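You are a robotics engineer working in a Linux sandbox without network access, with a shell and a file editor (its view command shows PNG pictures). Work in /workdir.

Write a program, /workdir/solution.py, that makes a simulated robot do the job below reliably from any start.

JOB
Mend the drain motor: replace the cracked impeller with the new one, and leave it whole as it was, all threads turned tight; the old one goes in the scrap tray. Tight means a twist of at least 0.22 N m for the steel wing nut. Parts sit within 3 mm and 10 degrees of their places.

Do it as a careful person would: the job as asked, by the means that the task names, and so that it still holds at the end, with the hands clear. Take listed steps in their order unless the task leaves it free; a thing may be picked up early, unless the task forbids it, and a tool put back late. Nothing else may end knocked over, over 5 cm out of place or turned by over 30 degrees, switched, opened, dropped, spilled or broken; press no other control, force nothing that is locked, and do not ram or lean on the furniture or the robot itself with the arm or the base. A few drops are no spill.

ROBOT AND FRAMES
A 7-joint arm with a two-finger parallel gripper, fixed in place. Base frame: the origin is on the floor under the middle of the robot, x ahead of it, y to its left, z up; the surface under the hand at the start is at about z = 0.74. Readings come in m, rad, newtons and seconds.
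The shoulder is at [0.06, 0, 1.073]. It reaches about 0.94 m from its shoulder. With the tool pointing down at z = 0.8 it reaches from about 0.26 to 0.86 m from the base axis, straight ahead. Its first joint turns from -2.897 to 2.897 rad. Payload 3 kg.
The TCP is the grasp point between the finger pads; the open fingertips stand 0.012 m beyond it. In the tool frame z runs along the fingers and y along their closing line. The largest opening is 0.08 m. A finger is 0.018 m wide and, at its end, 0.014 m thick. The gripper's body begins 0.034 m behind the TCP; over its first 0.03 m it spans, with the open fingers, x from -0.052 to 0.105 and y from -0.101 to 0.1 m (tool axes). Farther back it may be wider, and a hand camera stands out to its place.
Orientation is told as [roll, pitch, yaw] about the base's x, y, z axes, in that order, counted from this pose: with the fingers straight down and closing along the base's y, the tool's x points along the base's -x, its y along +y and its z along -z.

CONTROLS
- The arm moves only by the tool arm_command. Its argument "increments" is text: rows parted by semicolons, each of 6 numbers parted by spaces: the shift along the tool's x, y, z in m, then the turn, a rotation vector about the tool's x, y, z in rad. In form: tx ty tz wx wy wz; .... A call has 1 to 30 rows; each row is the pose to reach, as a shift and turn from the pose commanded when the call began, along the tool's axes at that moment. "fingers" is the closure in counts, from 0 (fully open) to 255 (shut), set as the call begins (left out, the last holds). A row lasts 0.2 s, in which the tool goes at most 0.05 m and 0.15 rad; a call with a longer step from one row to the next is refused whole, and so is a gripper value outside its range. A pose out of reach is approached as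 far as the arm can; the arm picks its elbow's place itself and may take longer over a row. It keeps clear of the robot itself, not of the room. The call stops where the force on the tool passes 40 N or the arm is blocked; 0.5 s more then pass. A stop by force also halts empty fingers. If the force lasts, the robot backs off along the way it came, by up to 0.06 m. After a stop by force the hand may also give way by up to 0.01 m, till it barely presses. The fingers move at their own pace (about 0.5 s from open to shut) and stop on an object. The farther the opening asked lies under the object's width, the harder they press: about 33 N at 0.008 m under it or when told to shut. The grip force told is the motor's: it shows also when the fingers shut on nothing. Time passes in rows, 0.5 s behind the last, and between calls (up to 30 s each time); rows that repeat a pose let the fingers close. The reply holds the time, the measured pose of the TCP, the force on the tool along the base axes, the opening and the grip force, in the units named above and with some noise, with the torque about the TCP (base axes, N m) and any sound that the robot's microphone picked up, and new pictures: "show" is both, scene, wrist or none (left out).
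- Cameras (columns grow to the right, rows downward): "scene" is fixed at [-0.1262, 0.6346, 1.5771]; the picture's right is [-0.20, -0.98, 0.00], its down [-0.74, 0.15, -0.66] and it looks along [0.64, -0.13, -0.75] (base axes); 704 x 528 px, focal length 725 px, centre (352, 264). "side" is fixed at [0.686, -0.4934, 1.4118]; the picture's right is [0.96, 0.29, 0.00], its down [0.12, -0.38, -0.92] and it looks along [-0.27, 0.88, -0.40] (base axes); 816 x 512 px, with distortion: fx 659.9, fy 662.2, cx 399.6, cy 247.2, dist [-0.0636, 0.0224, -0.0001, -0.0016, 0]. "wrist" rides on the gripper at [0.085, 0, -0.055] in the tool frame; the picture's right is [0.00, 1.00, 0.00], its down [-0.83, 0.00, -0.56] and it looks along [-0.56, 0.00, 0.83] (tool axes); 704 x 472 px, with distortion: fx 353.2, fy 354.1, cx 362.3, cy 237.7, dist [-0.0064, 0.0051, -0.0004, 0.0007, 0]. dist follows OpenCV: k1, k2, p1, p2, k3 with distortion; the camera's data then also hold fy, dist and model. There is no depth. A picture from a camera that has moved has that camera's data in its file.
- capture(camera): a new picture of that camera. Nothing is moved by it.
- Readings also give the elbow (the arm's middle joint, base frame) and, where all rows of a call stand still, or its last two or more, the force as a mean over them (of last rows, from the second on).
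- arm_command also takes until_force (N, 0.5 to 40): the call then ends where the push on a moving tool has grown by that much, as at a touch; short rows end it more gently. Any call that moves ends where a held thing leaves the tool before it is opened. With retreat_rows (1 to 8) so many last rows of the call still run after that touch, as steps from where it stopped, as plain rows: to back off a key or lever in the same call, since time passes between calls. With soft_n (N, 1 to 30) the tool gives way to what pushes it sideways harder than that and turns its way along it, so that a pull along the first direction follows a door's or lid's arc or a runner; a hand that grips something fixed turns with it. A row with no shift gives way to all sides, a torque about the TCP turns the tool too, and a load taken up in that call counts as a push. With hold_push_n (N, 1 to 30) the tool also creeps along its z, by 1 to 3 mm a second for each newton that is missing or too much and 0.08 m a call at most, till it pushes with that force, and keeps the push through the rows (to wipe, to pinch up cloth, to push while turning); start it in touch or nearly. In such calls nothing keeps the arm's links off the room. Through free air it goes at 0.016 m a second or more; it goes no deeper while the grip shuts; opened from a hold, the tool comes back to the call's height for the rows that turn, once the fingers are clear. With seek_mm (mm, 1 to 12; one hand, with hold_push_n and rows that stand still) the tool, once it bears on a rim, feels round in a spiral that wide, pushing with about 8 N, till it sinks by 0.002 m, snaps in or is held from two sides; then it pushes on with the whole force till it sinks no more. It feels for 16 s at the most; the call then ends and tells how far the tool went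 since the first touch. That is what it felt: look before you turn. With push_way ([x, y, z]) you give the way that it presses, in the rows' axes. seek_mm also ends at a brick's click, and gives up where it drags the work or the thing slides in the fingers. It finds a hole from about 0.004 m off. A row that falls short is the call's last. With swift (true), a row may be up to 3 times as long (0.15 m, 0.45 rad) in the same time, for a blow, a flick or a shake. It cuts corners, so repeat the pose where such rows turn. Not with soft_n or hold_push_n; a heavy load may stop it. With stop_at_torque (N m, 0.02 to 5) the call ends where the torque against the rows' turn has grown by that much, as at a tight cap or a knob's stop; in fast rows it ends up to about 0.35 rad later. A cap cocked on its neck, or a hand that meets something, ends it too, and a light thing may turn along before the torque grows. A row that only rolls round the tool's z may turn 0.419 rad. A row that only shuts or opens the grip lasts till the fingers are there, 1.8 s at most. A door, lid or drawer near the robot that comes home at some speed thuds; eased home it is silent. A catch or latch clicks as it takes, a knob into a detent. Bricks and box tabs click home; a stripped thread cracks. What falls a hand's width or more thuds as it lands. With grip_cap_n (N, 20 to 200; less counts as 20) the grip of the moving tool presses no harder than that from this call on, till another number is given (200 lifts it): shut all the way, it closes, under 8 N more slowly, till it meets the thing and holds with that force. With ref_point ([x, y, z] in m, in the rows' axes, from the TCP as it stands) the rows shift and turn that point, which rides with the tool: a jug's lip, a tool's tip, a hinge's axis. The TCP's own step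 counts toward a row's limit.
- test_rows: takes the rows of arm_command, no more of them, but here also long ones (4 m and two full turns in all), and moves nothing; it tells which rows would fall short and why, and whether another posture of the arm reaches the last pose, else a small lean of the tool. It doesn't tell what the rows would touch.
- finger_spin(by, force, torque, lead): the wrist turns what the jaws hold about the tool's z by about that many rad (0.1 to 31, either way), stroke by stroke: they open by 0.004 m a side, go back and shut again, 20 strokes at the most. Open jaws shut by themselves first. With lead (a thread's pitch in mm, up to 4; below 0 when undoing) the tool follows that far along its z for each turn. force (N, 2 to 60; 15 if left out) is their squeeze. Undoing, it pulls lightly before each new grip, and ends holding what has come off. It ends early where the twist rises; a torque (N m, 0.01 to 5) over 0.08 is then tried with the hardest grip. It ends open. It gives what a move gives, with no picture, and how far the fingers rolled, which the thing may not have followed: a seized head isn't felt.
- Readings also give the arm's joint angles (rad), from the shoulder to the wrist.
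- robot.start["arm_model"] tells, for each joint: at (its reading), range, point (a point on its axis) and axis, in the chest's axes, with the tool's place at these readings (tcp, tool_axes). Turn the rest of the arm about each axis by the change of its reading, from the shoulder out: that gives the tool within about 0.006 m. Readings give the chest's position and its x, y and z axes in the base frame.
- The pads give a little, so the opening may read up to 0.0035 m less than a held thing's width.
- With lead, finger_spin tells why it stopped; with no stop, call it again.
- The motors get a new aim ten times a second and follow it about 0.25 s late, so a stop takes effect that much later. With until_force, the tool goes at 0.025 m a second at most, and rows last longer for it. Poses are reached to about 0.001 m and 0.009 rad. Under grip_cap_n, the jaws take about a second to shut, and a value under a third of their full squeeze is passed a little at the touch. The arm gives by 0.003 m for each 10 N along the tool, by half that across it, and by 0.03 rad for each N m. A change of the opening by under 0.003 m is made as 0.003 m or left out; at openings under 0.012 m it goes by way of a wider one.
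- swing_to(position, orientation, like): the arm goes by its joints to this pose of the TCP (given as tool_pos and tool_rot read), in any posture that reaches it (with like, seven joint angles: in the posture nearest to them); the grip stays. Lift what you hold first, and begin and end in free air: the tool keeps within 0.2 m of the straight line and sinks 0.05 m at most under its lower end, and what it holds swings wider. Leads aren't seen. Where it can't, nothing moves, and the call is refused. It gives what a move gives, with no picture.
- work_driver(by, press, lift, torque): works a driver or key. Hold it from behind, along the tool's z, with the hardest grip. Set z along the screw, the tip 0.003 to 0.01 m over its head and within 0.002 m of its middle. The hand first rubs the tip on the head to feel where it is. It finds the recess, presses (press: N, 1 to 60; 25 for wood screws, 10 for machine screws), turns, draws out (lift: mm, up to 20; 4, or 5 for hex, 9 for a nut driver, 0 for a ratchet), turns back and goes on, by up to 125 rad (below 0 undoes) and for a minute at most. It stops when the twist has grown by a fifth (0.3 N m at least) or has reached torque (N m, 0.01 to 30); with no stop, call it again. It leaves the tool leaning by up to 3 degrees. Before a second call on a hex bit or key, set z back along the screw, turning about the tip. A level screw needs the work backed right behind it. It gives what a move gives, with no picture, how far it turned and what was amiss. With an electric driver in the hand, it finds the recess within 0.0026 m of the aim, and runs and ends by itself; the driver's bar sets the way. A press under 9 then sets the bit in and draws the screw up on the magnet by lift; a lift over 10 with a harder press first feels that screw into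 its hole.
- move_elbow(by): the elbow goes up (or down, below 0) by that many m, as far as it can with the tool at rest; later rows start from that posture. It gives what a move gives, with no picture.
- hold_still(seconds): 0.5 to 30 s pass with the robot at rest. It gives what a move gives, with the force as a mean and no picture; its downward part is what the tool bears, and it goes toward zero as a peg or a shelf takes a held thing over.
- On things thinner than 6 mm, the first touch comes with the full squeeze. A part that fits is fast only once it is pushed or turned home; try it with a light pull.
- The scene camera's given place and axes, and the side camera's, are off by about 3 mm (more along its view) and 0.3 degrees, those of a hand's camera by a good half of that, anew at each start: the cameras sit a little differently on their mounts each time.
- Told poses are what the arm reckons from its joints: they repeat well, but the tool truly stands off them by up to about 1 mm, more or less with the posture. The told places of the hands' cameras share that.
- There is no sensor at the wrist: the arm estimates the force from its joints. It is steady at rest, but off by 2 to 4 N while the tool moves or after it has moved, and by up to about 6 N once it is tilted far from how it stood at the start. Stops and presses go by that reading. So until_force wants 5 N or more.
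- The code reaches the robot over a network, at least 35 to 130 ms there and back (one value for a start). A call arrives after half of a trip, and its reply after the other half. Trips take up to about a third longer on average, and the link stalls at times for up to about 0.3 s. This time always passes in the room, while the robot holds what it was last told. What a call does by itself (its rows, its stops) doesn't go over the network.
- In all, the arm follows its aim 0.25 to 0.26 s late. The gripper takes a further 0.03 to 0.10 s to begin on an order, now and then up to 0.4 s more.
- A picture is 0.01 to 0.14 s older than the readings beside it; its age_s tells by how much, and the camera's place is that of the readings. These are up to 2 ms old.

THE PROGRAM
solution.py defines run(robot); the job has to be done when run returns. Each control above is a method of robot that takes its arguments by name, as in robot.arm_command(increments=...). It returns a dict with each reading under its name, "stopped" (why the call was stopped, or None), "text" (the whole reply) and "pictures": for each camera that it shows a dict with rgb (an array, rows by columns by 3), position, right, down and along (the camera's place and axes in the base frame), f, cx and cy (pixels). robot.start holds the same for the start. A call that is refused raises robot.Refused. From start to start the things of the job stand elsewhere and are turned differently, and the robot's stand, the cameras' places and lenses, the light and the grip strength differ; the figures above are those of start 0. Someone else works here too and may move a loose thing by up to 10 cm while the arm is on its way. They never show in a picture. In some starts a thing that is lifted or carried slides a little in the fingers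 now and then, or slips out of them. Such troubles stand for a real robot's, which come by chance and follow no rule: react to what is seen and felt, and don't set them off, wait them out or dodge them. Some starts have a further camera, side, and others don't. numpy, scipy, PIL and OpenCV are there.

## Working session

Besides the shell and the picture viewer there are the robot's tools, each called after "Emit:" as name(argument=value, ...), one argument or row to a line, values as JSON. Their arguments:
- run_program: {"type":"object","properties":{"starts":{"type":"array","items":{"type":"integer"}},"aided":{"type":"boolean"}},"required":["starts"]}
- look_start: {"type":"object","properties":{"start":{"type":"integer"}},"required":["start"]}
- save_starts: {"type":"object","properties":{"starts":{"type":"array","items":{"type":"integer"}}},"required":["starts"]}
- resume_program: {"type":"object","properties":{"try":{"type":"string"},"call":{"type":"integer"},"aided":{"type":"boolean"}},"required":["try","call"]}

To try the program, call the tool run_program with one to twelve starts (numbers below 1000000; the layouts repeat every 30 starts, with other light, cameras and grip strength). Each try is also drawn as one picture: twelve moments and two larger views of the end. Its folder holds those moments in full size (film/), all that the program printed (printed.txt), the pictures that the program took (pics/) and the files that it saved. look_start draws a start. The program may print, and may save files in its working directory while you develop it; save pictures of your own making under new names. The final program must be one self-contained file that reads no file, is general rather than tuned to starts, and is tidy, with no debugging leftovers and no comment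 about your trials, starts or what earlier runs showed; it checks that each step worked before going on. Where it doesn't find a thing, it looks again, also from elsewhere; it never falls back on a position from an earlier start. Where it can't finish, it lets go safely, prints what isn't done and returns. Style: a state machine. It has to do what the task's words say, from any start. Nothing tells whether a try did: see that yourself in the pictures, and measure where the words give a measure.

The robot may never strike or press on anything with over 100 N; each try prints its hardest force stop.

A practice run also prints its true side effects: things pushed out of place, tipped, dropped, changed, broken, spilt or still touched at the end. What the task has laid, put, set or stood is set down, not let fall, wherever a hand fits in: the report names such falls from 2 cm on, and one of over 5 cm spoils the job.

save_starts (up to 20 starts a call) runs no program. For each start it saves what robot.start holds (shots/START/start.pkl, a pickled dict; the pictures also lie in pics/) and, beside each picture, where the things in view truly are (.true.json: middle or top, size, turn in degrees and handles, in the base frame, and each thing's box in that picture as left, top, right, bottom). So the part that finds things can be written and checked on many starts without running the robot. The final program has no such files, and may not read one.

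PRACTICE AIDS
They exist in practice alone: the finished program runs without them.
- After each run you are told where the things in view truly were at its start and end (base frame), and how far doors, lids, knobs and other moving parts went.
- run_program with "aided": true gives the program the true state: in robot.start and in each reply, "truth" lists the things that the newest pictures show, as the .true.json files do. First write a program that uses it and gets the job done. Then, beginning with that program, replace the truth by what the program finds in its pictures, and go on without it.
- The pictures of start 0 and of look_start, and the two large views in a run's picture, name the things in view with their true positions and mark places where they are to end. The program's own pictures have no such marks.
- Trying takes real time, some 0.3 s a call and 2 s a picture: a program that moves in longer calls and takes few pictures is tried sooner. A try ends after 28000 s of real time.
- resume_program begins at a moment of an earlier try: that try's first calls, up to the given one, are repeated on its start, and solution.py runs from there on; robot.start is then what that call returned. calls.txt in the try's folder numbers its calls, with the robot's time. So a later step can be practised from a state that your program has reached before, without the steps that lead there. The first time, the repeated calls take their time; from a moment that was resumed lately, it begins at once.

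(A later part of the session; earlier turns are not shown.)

```bash
cd /workdir; cat src/f_plan.py
```

```text
# ------------------------------------------------------------------- parts

class Place(Enum):
    PUMP = "fast on the pump"
    STUD = "loose on its stud"
    BENCH = "on the bench"
    TRAY = "in the scrap tray"
    HAND = "in the hand"
    ASTRAY = "astray"
    LOST = "not found"


@dataclass
class Grip:
    """A way to hold a part: the hand's pose in the part's frame, and the part's width there."""

    hand: np.ndarray
    width: float
    awkward: float      # below 1 where the part can be fitted in this grip
    rights: bool = True     # whether the part is turned upright when it is set down
    play: float = 17 * MM

    @property
    def opening(self):
        return self.width + self.play

    @property
    def plain(self):
        return self.awkward < 1


def grips_at(point, yaws, width, awkward):
    return [Grip(pose(np.array(point) * MM, np.radians(yaw)), width * MM, awkward) for yaw in yaws]


@dataclass(eq=False)
class Part:
    """A loose thing: its model, how it is held, where it belongs and where it is."""

    name: str
    shape: Shape
    anchor: tuple               # a point (mm) and its colour, to look for
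    period: float               # the turn after which it looks the same
    place: Place
    grips: list = ()
    sides: tuple = ()           # the sides it can fall on: tilt and azimuth in degrees
    seat: np.ndarray = None     # its pose in the pump's frame
    entry: float = 0.0          # how far over its seat it meets the stud or the shaft
    sure: float = 0.68          # a match that ends the search for it
    pose: np.ndarray = None     # where it is, or was taken from
    near: np.ndarray = None     # where it was when it got lost

    def lose(self, near):
        self.place, self.near = Place.LOST, near[:3, 3]

    def middle(self, placed):
        return apply(placed, self.shape.high[2] / 2 * UP)

    def rests(self, sides):
        """The poses in which it touches the bench, tipped by one of these tilts and azimuths."""
        rests = []
        for tilt, azimuth in np.radians(sides):
            tipped = pose(rotvec=(0, tilt, 0)) @ pose(yaw=-azimuth)
            placed = shifted(tipped, (BENCH - lowest([(self.shape, tipped)])) * UP)
            rests += all_round(placed, step=0.2) if tilt else all_round(placed, self.period)
        return rests


def wing_nut(name, side):
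    grips = grips_at((0, 0, 15), (90, -90), 13.5, 0) + grips_at((0, 0, 16), (0, 180), 38, 1.5)
    return Part(name, NUT, ((0, 0, 12), ANY), np.pi, Place.PUMP, grips, ((90, 0), (120, 0)),
                pose(np.array([0, side * STUD_SPACING, NUT_SEAT]) * MM), (STUD_TOP - NUT_SEAT) * MM, SURE_MATCH)


def impeller(name, shape, tint, place):
    grips = grips_at((0, 0, 28.5), range(0, 360, 90), 14.8, 0)
    grips += grips_at((0, 0, 28.5), (yaw for yaw in range(0, 360, 6) if yaw % 90), 20, 1)
    grips += grips_at((0, 0, 7), range(0, 360, 90), 52, 2) + grips_at((0, 0, 1), range(45, 360, 90), 52, 2)
    return Part(name, shape, ((0, 0, 20), tint), np.pi / 2, place, grips, ((123, 45), (144, 0), (180, 0), (91, 0)),
                pose(SHAFT_FOOT * MM * UP), (SHAFT_TOP - SHAFT_FOOT) * MM)


def cover():
    grips = [grip for yaw in range(-180, 180, 15) for grip in grips_at((0, 0, 58), [yaw], 27, abs(yaw) / 240)]
    grips += grips_at((-52, 0, 18), (0, 180), 22, 2)
    sides = [(180, 0), (127, 0), (90, 0)]
    for side in SIDES:
        grips += grips_at((0, side * STUD_SPACING, 19), (90, -90), 20, 2)
        sides += [(135, side * 140), (129, side * 32), (90, side * 28), (90, side * 130)]
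    return Part("cover", COVER, ((0, 0, 45), GREY), 2 * np.pi, Place.PUMP, grips, tuple(sides),
                pose(PLATE_TOP * MM * UP), (STUD_TOP - PLATE_TOP) * MM)


# ---------------------------------------------------------------- planning

class Workplace:
    """What stands on the bench, and the ways for the hand among it."""

    MARGIN = 5 * MM
    HOVER = 0.09
    CEILING = BENCH + 0.41
    STANCES = [pose(rotvec=(0, np.radians(lean), 0)) for lean in (0, 5, -5, 10, -10, 15, -15, 22, -22, 30, -30, 40, 48)]
    PERCHES = np.array([BASE_TOP, CRADLE_TOP, PLATE_TOP, SHAFT_TOP, NUT_SEAT, STUD_TOP]) * MM
    UNCHANGED, CHANGED = 0.06, 0.1

    def __init__(self, arm):
        self.arm = arm
        self.pump = None
        self.leaflets = []
        self.survey = []        # the first views of the bench
        self.surveyed = []      # the things that they show
        self.changes = []       # the same views taken again, each with how it differs
        self.failed_hands = []
        self.false_sightings = []
        self.random = np.random.default_rng(0)
        self.nuts = [wing_nut("left wing nut", 1), wing_nut("right wing nut", -1)]
        self.cover = cover()
        self.old = impeller("cracked impeller", OLD_IMPELLER, ANY, Place.PUMP)
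        self.new = impeller("new impeller", NEW_IMPELLER, GREY, Place.LOST)
        self.tray = Part("scrap tray", TRAY, ((45, 0, 20), RED), np.pi, Place.LOST)
        self.parts = [*self.nuts, self.cover, self.old, self.tray, self.new]

    def others(self, part=None):
        return [other for other in self.parts if other is not part and other.place not in (Place.HAND, Place.LOST)]

    def lost(self):
        return next((part for part in self.parts if part.place == Place.LOST), None)

    def things(self, without=None):
        """All that stands about, as (shape, pose)."""
        return [(STAND, self.pump), *self.leaflets, *((part.shape, part.pose) for part in self.others(without))]

    def is_over_pump(self, placed):
        return apart(placed, self.pump) < 0.1 and placed[2, 3] > BENCH + 0.06

    def is_in_tray(self, part):
        return self.tray.place == Place.BENCH and np.all(
            np.abs(apply(np.linalg.inv(self.tray.pose), part.middle(part.pose))) < TRAY.high)

    def is_vacant(self, part, placed):
        """Tells whether the part may be at this pose, as no other thing is."""
        axis = np.outer(np.arange(3 * MM, part.shape.high[2], 1 * MM), UP)
        return STAND.distance(self.pump, apply(placed, axis)).min() > -3.3 * MM and all(
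            np.linalg.norm(other.middle(other.pose) - part.middle(placed)) > 0.015
            for other in self.others(part) if other is not self.tray and part is not self.tray)

    def is_borne(self, part, placed):
        """Tells whether the part rests on the bench or on another thing at this pose."""
        itself = [(part.shape, placed)]
        height = lowest(itself) - BENCH
        return height > -5 * MM and (height < 6 * MM or gap(itself, self.things(part)) < 5 * MM)

    def room_at(self, part, points, limit=0.05):
        return np.min([shape.distance(where, points, limit) for shape, where in self.things(part)], axis=0)

    def compare(self, views):
        """Works out how the first views of the bench differ when they are taken again."""
        def is_among(thing, things):
            return any(shape is thing[0] and np.allclose(placed, thing[1], atol=2 * MM) for shape, placed in things)

        before, now = self.surveyed, self.things()
        moved = [thing for thing in before + now if not (is_among(thing, before) and is_among(thing, now))]
        self.changes = [(view, view.changes(earlier, self.pump[:3, 3], moved)) for earlier, view in zip(self.survey, views)]

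    def change_at(self, points):
        """How much each of these views has changed at the points; nan where it does not tell."""
        changes = [np.where(view.shows(points, self.things()), change[view.cells(view.project(points))], np.nan)
                   for view, change in self.changes]
        return np.array(changes or [np.full(len(points), np.nan)])

    def has_changed(self, point):
        return np.sum(self.change_at(point[None]) > self.CHANGED) > 1

    def floors(self, part, heights, spots):
        """The spots at each of the heights where a thing would bear the part, unless nothing has changed there."""
        raised = []
        for height in heights:
            below, above = (self.room_at(part, spots + (BENCH + height + step * MM) * UP) for step in (-2, 6))
            if height == 0:
                raised.append(spots[above > 0])
            elif part is self.cover:
                raised.append(spots[np.linalg.norm(spots - self.pump[:3, 3] * LEVEL, axis=1) < 0.07] + height * UP)
            else:
                raised.append(spots[(below < 1 * MM) & (above > 5 * MM)] + height * UP)
        spots = np.concatenate(raised)
        unchanged = np.any(self.change_at(spots + (BENCH + 6 * MM) * UP) < self.UNCHANGED, axis=0)
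        return spots if part is self.cover else spots[~unchanged]

    def changed_spots(self):
        """The points on or near the things at which the views agree that something has changed, the clearest first."""
        points = np.concatenate([grid(self.pump[:3, 3], 0.5, 5 * MM) + (BENCH + height) * UP for height in (0.007, 0.02, 0.04)])
        room = self.room_at(None, points)
        points = points[(room > 0) & (np.minimum(room, points[:, 2] - BENCH) < 0.015)]
        changes = self.change_at(points)
        clearness = np.nan_to_num(np.fmin.reduce(np.minimum(changes, 0.25)) * np.sqrt(np.sum(changes > 0, axis=0) / 4))
        while clearness.max() > self.CHANGED:
            near = np.linalg.norm(points - points[clearness.argmax()], axis=1) < 0.08
            log('spot', apply(np.linalg.inv(self.pump), points[clearness.argmax()]).round(3), clearness.max().round(3))
            yield np.average(points[near], axis=0, weights=clearness[near] ** 4)
            clearness[near] = 0

    def find(self, view, part, rests, centre, radius, **options):
        found = search(view, part.shape, part.anchor, rests, centre, radius, self.things(part), **options)
        return [pair for pair in found if self.is_vacant(part, pair[1])]

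    def guesses(self, part, views, centre, radius):
        """Lists of the poses that a lost part may have, the quickest to check first."""
        if part.pose is not None:
            yield [part.pose] if part.seat is None else [part.pose, self.pump @ part.seat]
        for heights in ([0], self.PERCHES)[:2 if part.grips else 1]:
            options = dict(floors=partial(self.floors, part, heights), tries=3)
            rests = part.rests([(0, 0), *part.sides])
            yield [placed for view in views for _, placed in self.find(view, part, rests, centre, radius, **options)[:4]]
        if part.grips and self.has_changed(centre):
            for tilt in range(20, 180, 20):
                azimuths = np.arange(0, np.degrees(part.period), 22.5 / np.sin(np.radians(tilt)))
                rests = part.rests([(tilt, azimuth) for azimuth in azimuths])
                yield [placed for view in views for _, placed in self.find(view, part, rests, centre, part.shape.radius)[:2]]

    def locate(self, part, views, centre, radius):
        """The likeliest pose of a part that may lie anyhow, and how well two of the views bear it out."""
        best, things = (0.0, None), self.things(part)
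        for guesses in self.guesses(part, views, centre, radius):
            for placed in guesses:
                for slack in (6 * MM, 2 * MM):
                    placed = refine(views, part.shape, placed, ANY_WAY, slack, things)[0]
                match = np.mean(sorted(view.match(part.shape, placed, things) for view in views)[-2:])
                log('  cand', round(float(match), 2), part.middle(placed).round(3), np.degrees(tilt_of(placed)).round(), self.is_borne(part, placed), self.is_vacant(part, placed), self.has_changed(part.middle(placed)))
                match += 0.05 * self.has_changed(part.middle(placed))
                match -= 0.05 * sum(apart(placed, other) < 0.01 for other in self.false_sightings)
                if match > best[0] and self.is_vacant(part, placed) and self.is_borne(part, placed):
                    best = (match, placed)
            if best[0] > part.sure:
                break
        return best

    def settle(self, part, placed):
        """Takes a measured pose for a part and works out which place that is."""
        upright = tilt_of(placed) < 0.15
        bottom = lowest([(part.shape, placed)])
        part.pose, part.place = placed, Place.ASTRAY
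        if part is self.tray or (bottom < BENCH + 5 * MM and not self.is_in_tray(part)):
            part.pose = shifted(placed, (BENCH - bottom) * UP)
            if upright or part is self.tray:
                part.pose, part.place = pose(placed[:3, 3] * LEVEL + BENCH * UP, yaw_of(placed)), Place.BENCH
        elif part is self.old and self.is_in_tray(part):
            part.place = Place.TRAY
        elif upright and apart(placed, self.pump @ part.seat) < 3 * MM:
            off = np.linalg.inv(self.pump @ part.seat) @ placed
            if part in self.nuts and off[2, 3] < part.entry + 3 * MM:
                part.pose, part.place = self.pump @ part.seat @ pose(max(0, off[2, 3]) * UP, yaw_of(off)), Place.STUD
            elif abs(off[2, 3]) < 3 * MM and abs(wrap(yaw_of(off), part.period)) < 0.1:
                part.pose, part.place = self.pump @ part.seat, Place.PUMP

    def movers(self, hand, opening, load=None):
        """The fingers, the hand, the wrist and the load, which is a shape and its pose in the hand."""
        return [*fingers_at(hand, opening), (HAND, hand), (WRIST, self.arm.wrist(hand)),
                *([(load[0], hand @ load[1])] if load else [])]

    def room(self, hand, opening, part, enough=0.02):
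        """The least gap while the open hand comes down on the part along its own z; 0 or less where it can't."""
        if not all(self.arm.reaches(hand @ pose(back * UP)) for back in (0, self.HOVER)):
            return -0.05
        obstacles, movers = self.things(part), self.movers(hand, opening)
        least = gap(movers[2:], obstacles, min(enough, lowest(movers[2:]) - BENCH - 2 * MM))
        fingers = gap(movers[:2], obstacles, min(2 * MM, lowest(movers[:2]) - BENCH)) - 1.5 * MM
        if min(least, fingers) <= 0:
            return min(least, fingers)
        for back in np.linspace(0, self.HOVER, 5)[1:]:
            least = gap(self.movers(hand @ pose(back * UP), opening), obstacles, least)
        return least

    def is_attainable(self, hand):
        """Tells whether the arm's joints allow this pose, if the hand is tilted in it."""
        return tilt_of(hand) < 0.1 or self.arm.can_follow(shifted(hand, self.HOVER * UP), hand, hand @ pose(self.HOVER * UP))

    def effort(self, hand):
        """What speaks against a hand pose: a long roll of the wrist, a wrist near flipping, or a failure there."""
        arm = self.arm
        failures = sum(np.abs(hand - other)[:3, :3].max() < 0.2 and apart(hand, other) < 0.02 for other in self.failed_hands)
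        return 0.05 * abs(arm.roll_off(hand) - arm.roll_off(arm.aim)) + 2 * max(0, 0.25 - arm.bend(hand)) + 0.7 * failures

    def grip_options(self, part):
        """(cost, grip) for the ways to take the part as it lies."""
        if part.place in (Place.PUMP, Place.STUD):
            return [(grip.awkward + self.effort(part.pose @ grip.hand), grip) for grip in part.grips if grip.plain]
        options, back, rights = [], np.linalg.inv(part.pose), part is not self.old
        for grip in part.grips:
            jaws = part.pose @ grip.hand
            if abs(jaws[2, 1]) > 0.35:
                continue
            steepest = jaws @ pose(rotvec=(0, np.arctan2(jaws[2, 0], jaws[2, 2]), 0))
            for stance in self.STANCES:
                hand = steepest @ stance
                held = np.linalg.inv(back @ hand)
                tipped = min(tilt_of(other @ held) for other in self.STANCES if other[0, 2] > -0.4) if rights else 0
                sunk = max(0, BENCH + 2 * MM - lowest(fingers_at(hand, grip.opening)))
                for rise in np.arange(sunk, 11 * MM, 4 * MM):
                    plain = part.place == Place.BENCH and rise == 0 and tilt_of(stance) == 0
                    awkward = grip.awkward if plain else max(1, grip.awkward) + tilt_of(stance) + 30 * rise + 3 * tipped
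                    options.append((awkward + self.effort(hand),
                                    Grip(back @ shifted(hand, rise * UP), grip.width, awkward, rights)))
        return options

    def grip_for(self, part):
        """The best of the part's own grips that there is room for, or None."""
        best, itself = (9, None), [(part.shape, part.pose)]
        for cost, grip in sorted(self.grip_options(part), key=lambda option: option[0]):
            if cost >= best[0]:
                break
            hand = part.pose @ grip.hand
            room = self.room(hand, grip.opening, part)
            cost += 200 * max(0, 0.012 - room)
            if room > 3 * MM and cost < best[0] and all(
                    gap(self.movers(hand @ pose(back * UP), opening), itself) > 0
                    for back, opening in ((0, grip.width + 4 * MM), (0, grip.opening), (0.02, grip.opening))
            ) and self.is_attainable(hand):
                best = (cost, grip)
        return best[1]

    def pinch(self, part, yaw, lean, shift, rise):
        """A grip on whatever of the part comes between the pads at this pose of the hand, and its cost."""
        itself = [(part.shape, part.pose)]
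        hand = pose(part.middle(part.pose), yaw) @ pose((shift, 0, 0), rotvec=(0, lean, 0))
        hand = shifted(hand, (lowest(itself) + rise - lowest(fingers_at(hand, 0))) * UP)
        x, y, z = apply(np.linalg.inv(hand) @ part.pose, part.shape.frame).T
        between = y[(np.abs(x) < 10 * MM) & (z > -13 * MM)]
        if np.count_nonzero((np.abs(x) < 7 * MM) & (np.abs(z) < 10 * MM)) < 10 or np.ptp(between) > 0.07:
            return np.inf, None
        hand = hand @ pose((0, (between.max() + between.min()) / 2, 0))
        grip = Grip(np.linalg.inv(part.pose) @ hand, np.ptp(between), 9, rights=False, play=9 * MM)
        room = gap([(HAND, hand)], itself, self.room(hand, grip.opening, part, 6 * MM))
        lever = np.linalg.norm(apply(np.linalg.inv(hand), part.middle(part.pose))[::2])
        cost = 30 * lever + 200 * (6 * MM - room) + self.effort(hand)
        return (cost, grip) if room > 2 * MM else (cost + 3, None)

    def pinch_for(self, part):
        """A way to move a part that none of its own grips gets at, found by refining random pinches."""
        size = part.shape.radius
        low, high = np.array([-np.pi, -0.6, -size, 0]), np.array([np.pi, 0.9, size, size])
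        for _ in range(8):
            samples, best = self.random.uniform(low, high, (1200, 4)), []
            for spread in (0.04, 0.03, 0.02, 0.015, 0.01, 0.007, 0):
                best = sorted(best + [(*self.pinch(part, *sample), sample) for sample in samples], key=itemgetter(0))[:25]
                samples = self.random.normal(np.repeat([sample for *_, sample in best], 8, axis=0), spread * (high - low))
            for _, grip, _ in best:
                if grip is not None and self.is_attainable(part.pose @ grip.hand):
                    return grip
        raise Trouble(f"the hand has no room at the {part.name}")

    def roomy(self, hands, opening, part):
        return (hand for hand in sorted(hands, key=self.effort) if self.room(hand, opening, part) > self.MARGIN)

    def seating_for(self, part, held, opening):
        """A hand pose that brings the held part to its seat."""
        seat = self.pump @ part.seat
        yaws = np.arange(0, 2 * np.pi, part.period)
        if part in self.nuts:
            yaws = [self.arm.easy_yaw(seat) + np.pi / 2 + yaw_of(held) - yaw_of(seat)]
        for hand in self.roomy([seat @ pose(yaw=yaw) @ np.linalg.inv(held) for yaw in yaws], opening, part):
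            return hand
        raise Trouble(f"the hand has no room to fit the {part.name}")

    def placings(self, part, held, grip, spots):
        """Hand poses that set the held part down on one of the spots, those first that leave it the right way up."""
        top = UP if grip.rights else part.pose[2, :3]
        for stance in sorted(self.STANCES, key=lambda stance: np.arccos(np.clip((stance @ held)[2, :3] @ top, -1, 1))
                             + 0.5 * tilt_of(stance)):
            bottom = min(lowest([(part.shape, stance @ held)]), lowest(fingers_at(stance, grip.opening)) - 2 * MM)
            centred = shifted(stance, -part.middle(stance @ held) * LEVEL - bottom * UP)
            for spot in spots:
                yield from self.roomy([shifted(hand, spot) for hand in all_round(centred, step=0.27)], grip.opening, part)

    def scrapping_for(self, held, grip):
        """A hand pose that sets the held cracked impeller down in the tray."""
        spots = apply(self.tray.pose, np.array([(0, 0, TRAY_FLOOR), (15, 0, TRAY_FLOOR), (-15, 0, TRAY_FLOOR)]) * MM)
        for hand in filter(self.is_attainable, self.placings(self.old, held, grip, spots)):
            return hand
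        raise Trouble("the hand has no room at the scrap tray")

    def claims(self, part):
        """The room that the hand will need at the other things on the bench."""
        movers = []
        for other in self.others(part):
            with suppress(Trouble):
                if other is self.tray and self.old.place != Place.TRAY:
                    grip = self.old.grips[0]
                    movers += self.movers(self.scrapping_for(np.linalg.inv(grip.hand), grip), grip.opening)
                elif other.place == Place.BENCH and (grip := self.grip_for(other)):
                    movers += self.movers(other.pose @ grip.hand, grip.opening)
        return movers

    def is_bare(self, points):
        blockers = [(PUMP, self.pump), *self.leaflets]
        return np.any([view.tinted(points, BROWN) & view.shows(points, blockers) for view in self.survey], axis=0)

    def free_spots(self, part):
        """Bare places on the bench that the part fits on, the handiest first."""
        spots = grid(self.pump[:3, 3], 0.3, 15 * MM) + BENCH * UP
        size = np.linalg.norm(part.shape.corners[:, :2], axis=1).max()
        room = self.room_at(part, spots + 5 * MM * UP, 0.2)
        spots, room = spots[room > size + 0.02], room[room > size + 0.02]
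        cost = np.abs(np.linalg.norm(spots - self.pump[:3, 3], axis=1) - 0.17)
        if tilt_of(part.pose) > 0.3:
            cost += 5 * np.maximum(0, 0.12 - room)
        cost += 2 * np.maximum(0, np.abs(np.linalg.norm((spots - self.arm.shoulder) * LEVEL, axis=1) - 0.55) - 0.13)
        for other in self.others(part):
            wanted = 0.19 if self.cover in (part, other) else 0.13 if other is self.tray else 0.08
            if not self.is_over_pump(other.pose):
                cost += 5 * np.maximum(0, wanted - np.linalg.norm((spots - other.pose[:3, 3]) * LEVEL, axis=1))
        for hand in self.failed_hands:
            cost += np.linalg.norm(spots - hand[:3, 3], axis=1) < size + 0.03
        patch = grid((0, 0), max(size + 0.015, 0.05), 8 * MM)
        return (spot for spot in spots[np.argsort(cost)] if np.mean(self.is_bare(spot + patch)) > 0.95)

    def is_handy(self, part, placed, room):
        """Tells whether the part can well be taken again at this pose."""
        if tilt_of(placed) > 0.15:
            return self.grip_for(replace(part, pose=placed, place=Place.ASTRAY)) is not None
        return any(self.room(placed @ grip.hand, grip.opening, part) > room for grip in part.grips if grip.awkward < 0.2)

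    def parking_for(self, part, held, grip):
        """A hand pose that sets the held part on the bench, where it is easy to take again and in nobody's way."""
        spots, claims = list(islice(self.free_spots(part), 60)), self.claims(part)
        for wanted in (3 * self.MARGIN, self.MARGIN):
            for hand in islice(self.placings(part, held, grip, spots), 400):
                placed = self.stood(part, hand @ held, BENCH) if grip.rights else hand @ held
                clear = gap([(part.shape, placed)], claims) > wanted - self.MARGIN
                if clear and self.is_handy(part, placed, wanted) and self.is_attainable(hand):
                    return hand
        raise Trouble(f"there is no free place for the {part.name}")

    @staticmethod
    def stood(part, placed, floor):
        """The pose that a part takes when it is let go and comes to stand."""
        return pose(part.middle(placed) * LEVEL + floor * UP, yaw_of(placed))

    def clearance(self, hand, opening, load):
        movers = self.movers(hand, opening, load)
        return min(gap(movers, self.things()), lowest(movers) - BENCH)

    def route(self, target, opening, load=None):
        """Waypoints to the target: straight if it is near, or else up, across at the lowest clear height, and down."""
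        start = self.arm.aim
        ends = [self.clearance(hand, opening, load) for hand in (start, target)]
        wanted = min([3 * self.MARGIN, *(0.7 * room for room in ends if room > 0)])
        ways = [[start, target]] if np.linalg.norm(target[:3, 3] - start[:3, 3]) < 0.07 else []
        for height in np.arange(max(start[2, 3], target[2, 3]), self.CEILING + 0.03, 0.02):
            ways.append([start, self.arm.raised(start, height), self.arm.raised(target, height), target])
        for way in ways:
            legs = [leg for leg in zip(way, way[1:]) if not np.allclose(*leg)]
            if all(self.clearance(hand, opening, load) > wanted for leg in legs for hand in self.arm.line(*leg, 0.015, 0.15)):
                return [end for _, end in legs] or [target]
        raise Trouble("there is no clear way for the hand")
```

```bash
cd /workdir; cat src/z_dev.py mk.sh t38.py; ls; ls runs 2>/dev/null | tail -30
```

```text
import time as _time
_T0 = _time.time(); REAL_LIMIT = 4500
class _Abort(BaseException): pass
def log_state(job, state):
    if _time.time() - _T0 > REAL_LIMIT or (globals().get('DRILL') and job.world.new.place == Place.PUMP): raise _Abort
    open('log.txt', 'a').write(f"{job.arm.reply['time_s']:6.1f} s  {state.__name__} {job.part.name if job.part else ''} #{len(job.robot.calls)} cpu {_time.process_time():.0f}\n")
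def truth_of(job, part):
    key = {'left': 'steel', 'righ': 'steel', 'cove': 'impeller c'}.get(part.name[:4], part.name[:5])
    for n, k, r in job.robot.calls[::-1][:6]:
        T = [t for t in r.get('truth', []) if t['name'].startswith(key) and 'centre' in t] if isinstance(r, dict) else []
        if T:
            t = min(T, key=lambda t: np.linalg.norm(t['centre'] - part.middle(part.pose)))
            return 'truth', t['centre'], t['tilt']
_LOG = []
def log(*a):
    _LOG.append(' '.join(str(x) for x in a))
    open('log.txt', 'a').write('      ' + _LOG[-1] + '\n')
_print = print
def print(*a):
    open('log.txt', 'a').write(' '.join(str(x) for x in a) + '\n')
    if 'tight' not in a[0]: _print(a[0][:90])
class _Rec:
    def __init__(s, robot):
        s._r = robot; s.start = robot.start; s.Refused = robot.Refused; s.calls = []
    def __getattr__(s, name):
        def f(**k):
            if _time.time() - _T0 > REAL_LIMIT + 200: raise _Abort
            try: r = getattr(s._r, name)(**k)
            except s.Refused as e:
                s.calls.append((name, k, str(e))); raise
            c = dict(r); c['pictures'] = {n: dict(p, rgb=cv2.imencode('.png', np.asarray(p['rgb']))[1]) for n, p in (r.get('pictures') or {}).items()}
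            s.calls.append((name, k, c))
            if r.get('stopped'): log('#%d stop:' % len(s.calls), r['stopped'][:110])
            for l in r['text'].split('\n'):
                if 'sound' in l or 'heard' in l: log('#%d' % len(s.calls), l[:200])
            if r.get('pictures'): log('#%d pic' % len(s.calls), [(t['name'][:9], t.get('centre'), t.get('yaw'), t.get('tilt')) for t in r.get('truth', []) if t['name'][:5] in ('steel', 'impel', 'crack', 'new i')] or '')
            return r
        return f
_run = run
def run(robot):
    import pickle, time
    np.set_printoptions(suppress=True, linewidth=200)
    rec = _Rec(robot); t = time.time()
    try: _run(rec)
    except _Abort: _print('aborted')
    finally:
        pickle.dump(dict(start=robot.start, calls=rec.calls), open('calls.pkl', 'wb')); _print('real %.0f cpu %.0f' % (time.time() - t, time.process_time()))
cd /workdir; if [ "$1" = drop ]; then cat src/{a_head,b_geom,c_models,d_view,e_arm,f_plan,g_job,y_drop,z_dev}.py > solution.py; else cat src/{a_head,b_geom,c_models,d_view,e_arm,f_plan,g_job,z_dev}.py > solution.py; fi; python3 -m py_compile solution.py
from lib import *
for run,n0 in (('022_start103',6),('022_start41',36),('022_start40',6)):
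  d=calls(run); s=d['start']; print(run,s['tool_pos'],s['joint angles'])
  for k in range(n0):
    n,kw,r=d['calls'][k]
    if isinstance(r,str): print(k+1,n,kw,'REFUSED',r[:400]); continue
    print(k+1,n,len(kw.get('increments','').split(';')),r['tool_pos'],r['tool_rot'],r['joint angles'],r['force'],r['stopped'],[l[:150] for l in r['text'].split('\n') if 'reach' in l or 'swung' in l or 'heard' in l])
D.json
__pycache__
a.txt
b.txt
ba.py
base.py
base2.py
cam.py
cov9_old.pkl
cov_nut_8.pkl
cov_nut_9.pkl
dims.py
ds_hold.pkl
ds_nut.pkl
e1.py
e10.py
e11.py
e12.py
e13.py
e14.py
e15.py
e2.py
e3.py
e4.py
e5.py
e6.py
e7.py
e8.py
e9.py
ed.py
lay.py
lib.py
mk.sh
mkds.py
mont.py
o.png
o1
o2
ov.py
pics
prof
r1.txt
r2.txt
r25.txt
r26.txt
r27.txt
r3.txt
replay.py
runs
shc.py
shots
snap.py
snap_020_start25.pkl
snap_020_start26.pkl
snap_020_start27.pkl
snap_021_start102.pkl
snap_021_start106.pkl
snap_021_start107.pkl
solution.py
src
src_v1
src_v2
src_v3
src_v4
src_v5
src_v6
start0
summ.py
sumr.py
t1.py
t10.py
t11.py
t12.py
t13.py
t14.py
t15.py
t16.py
t17.py
t18.py
t19.py
t2.py
t20.py
t21.py
t22.py
t23.py
t24.py
t25.py
t26.py
t27.py
t28.py
t29.py
t3.py
t30.py
t31.py
t32.py
t33.py
t34.py
t35.py
t36.py
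t37.py
t38.py
t39.py
t4.py
t40.py
t5.py
t6.py
t7.py
t8.py
v
wl.py
x.npy
019_start3
019_start4
019_start5
019_start6
019_start7
019_start8
019_start9
020_start25
020_start26
020_start27
021_start100
021_start101
021_start102
021_start103
021_start104
021_start105
021_start106
021_start107
022_start103
022_start40
022_start41
022_start42
022_start43
022_start44
022_start45
022_start46
022_start47
022_start48
022_start49
022_start50
```

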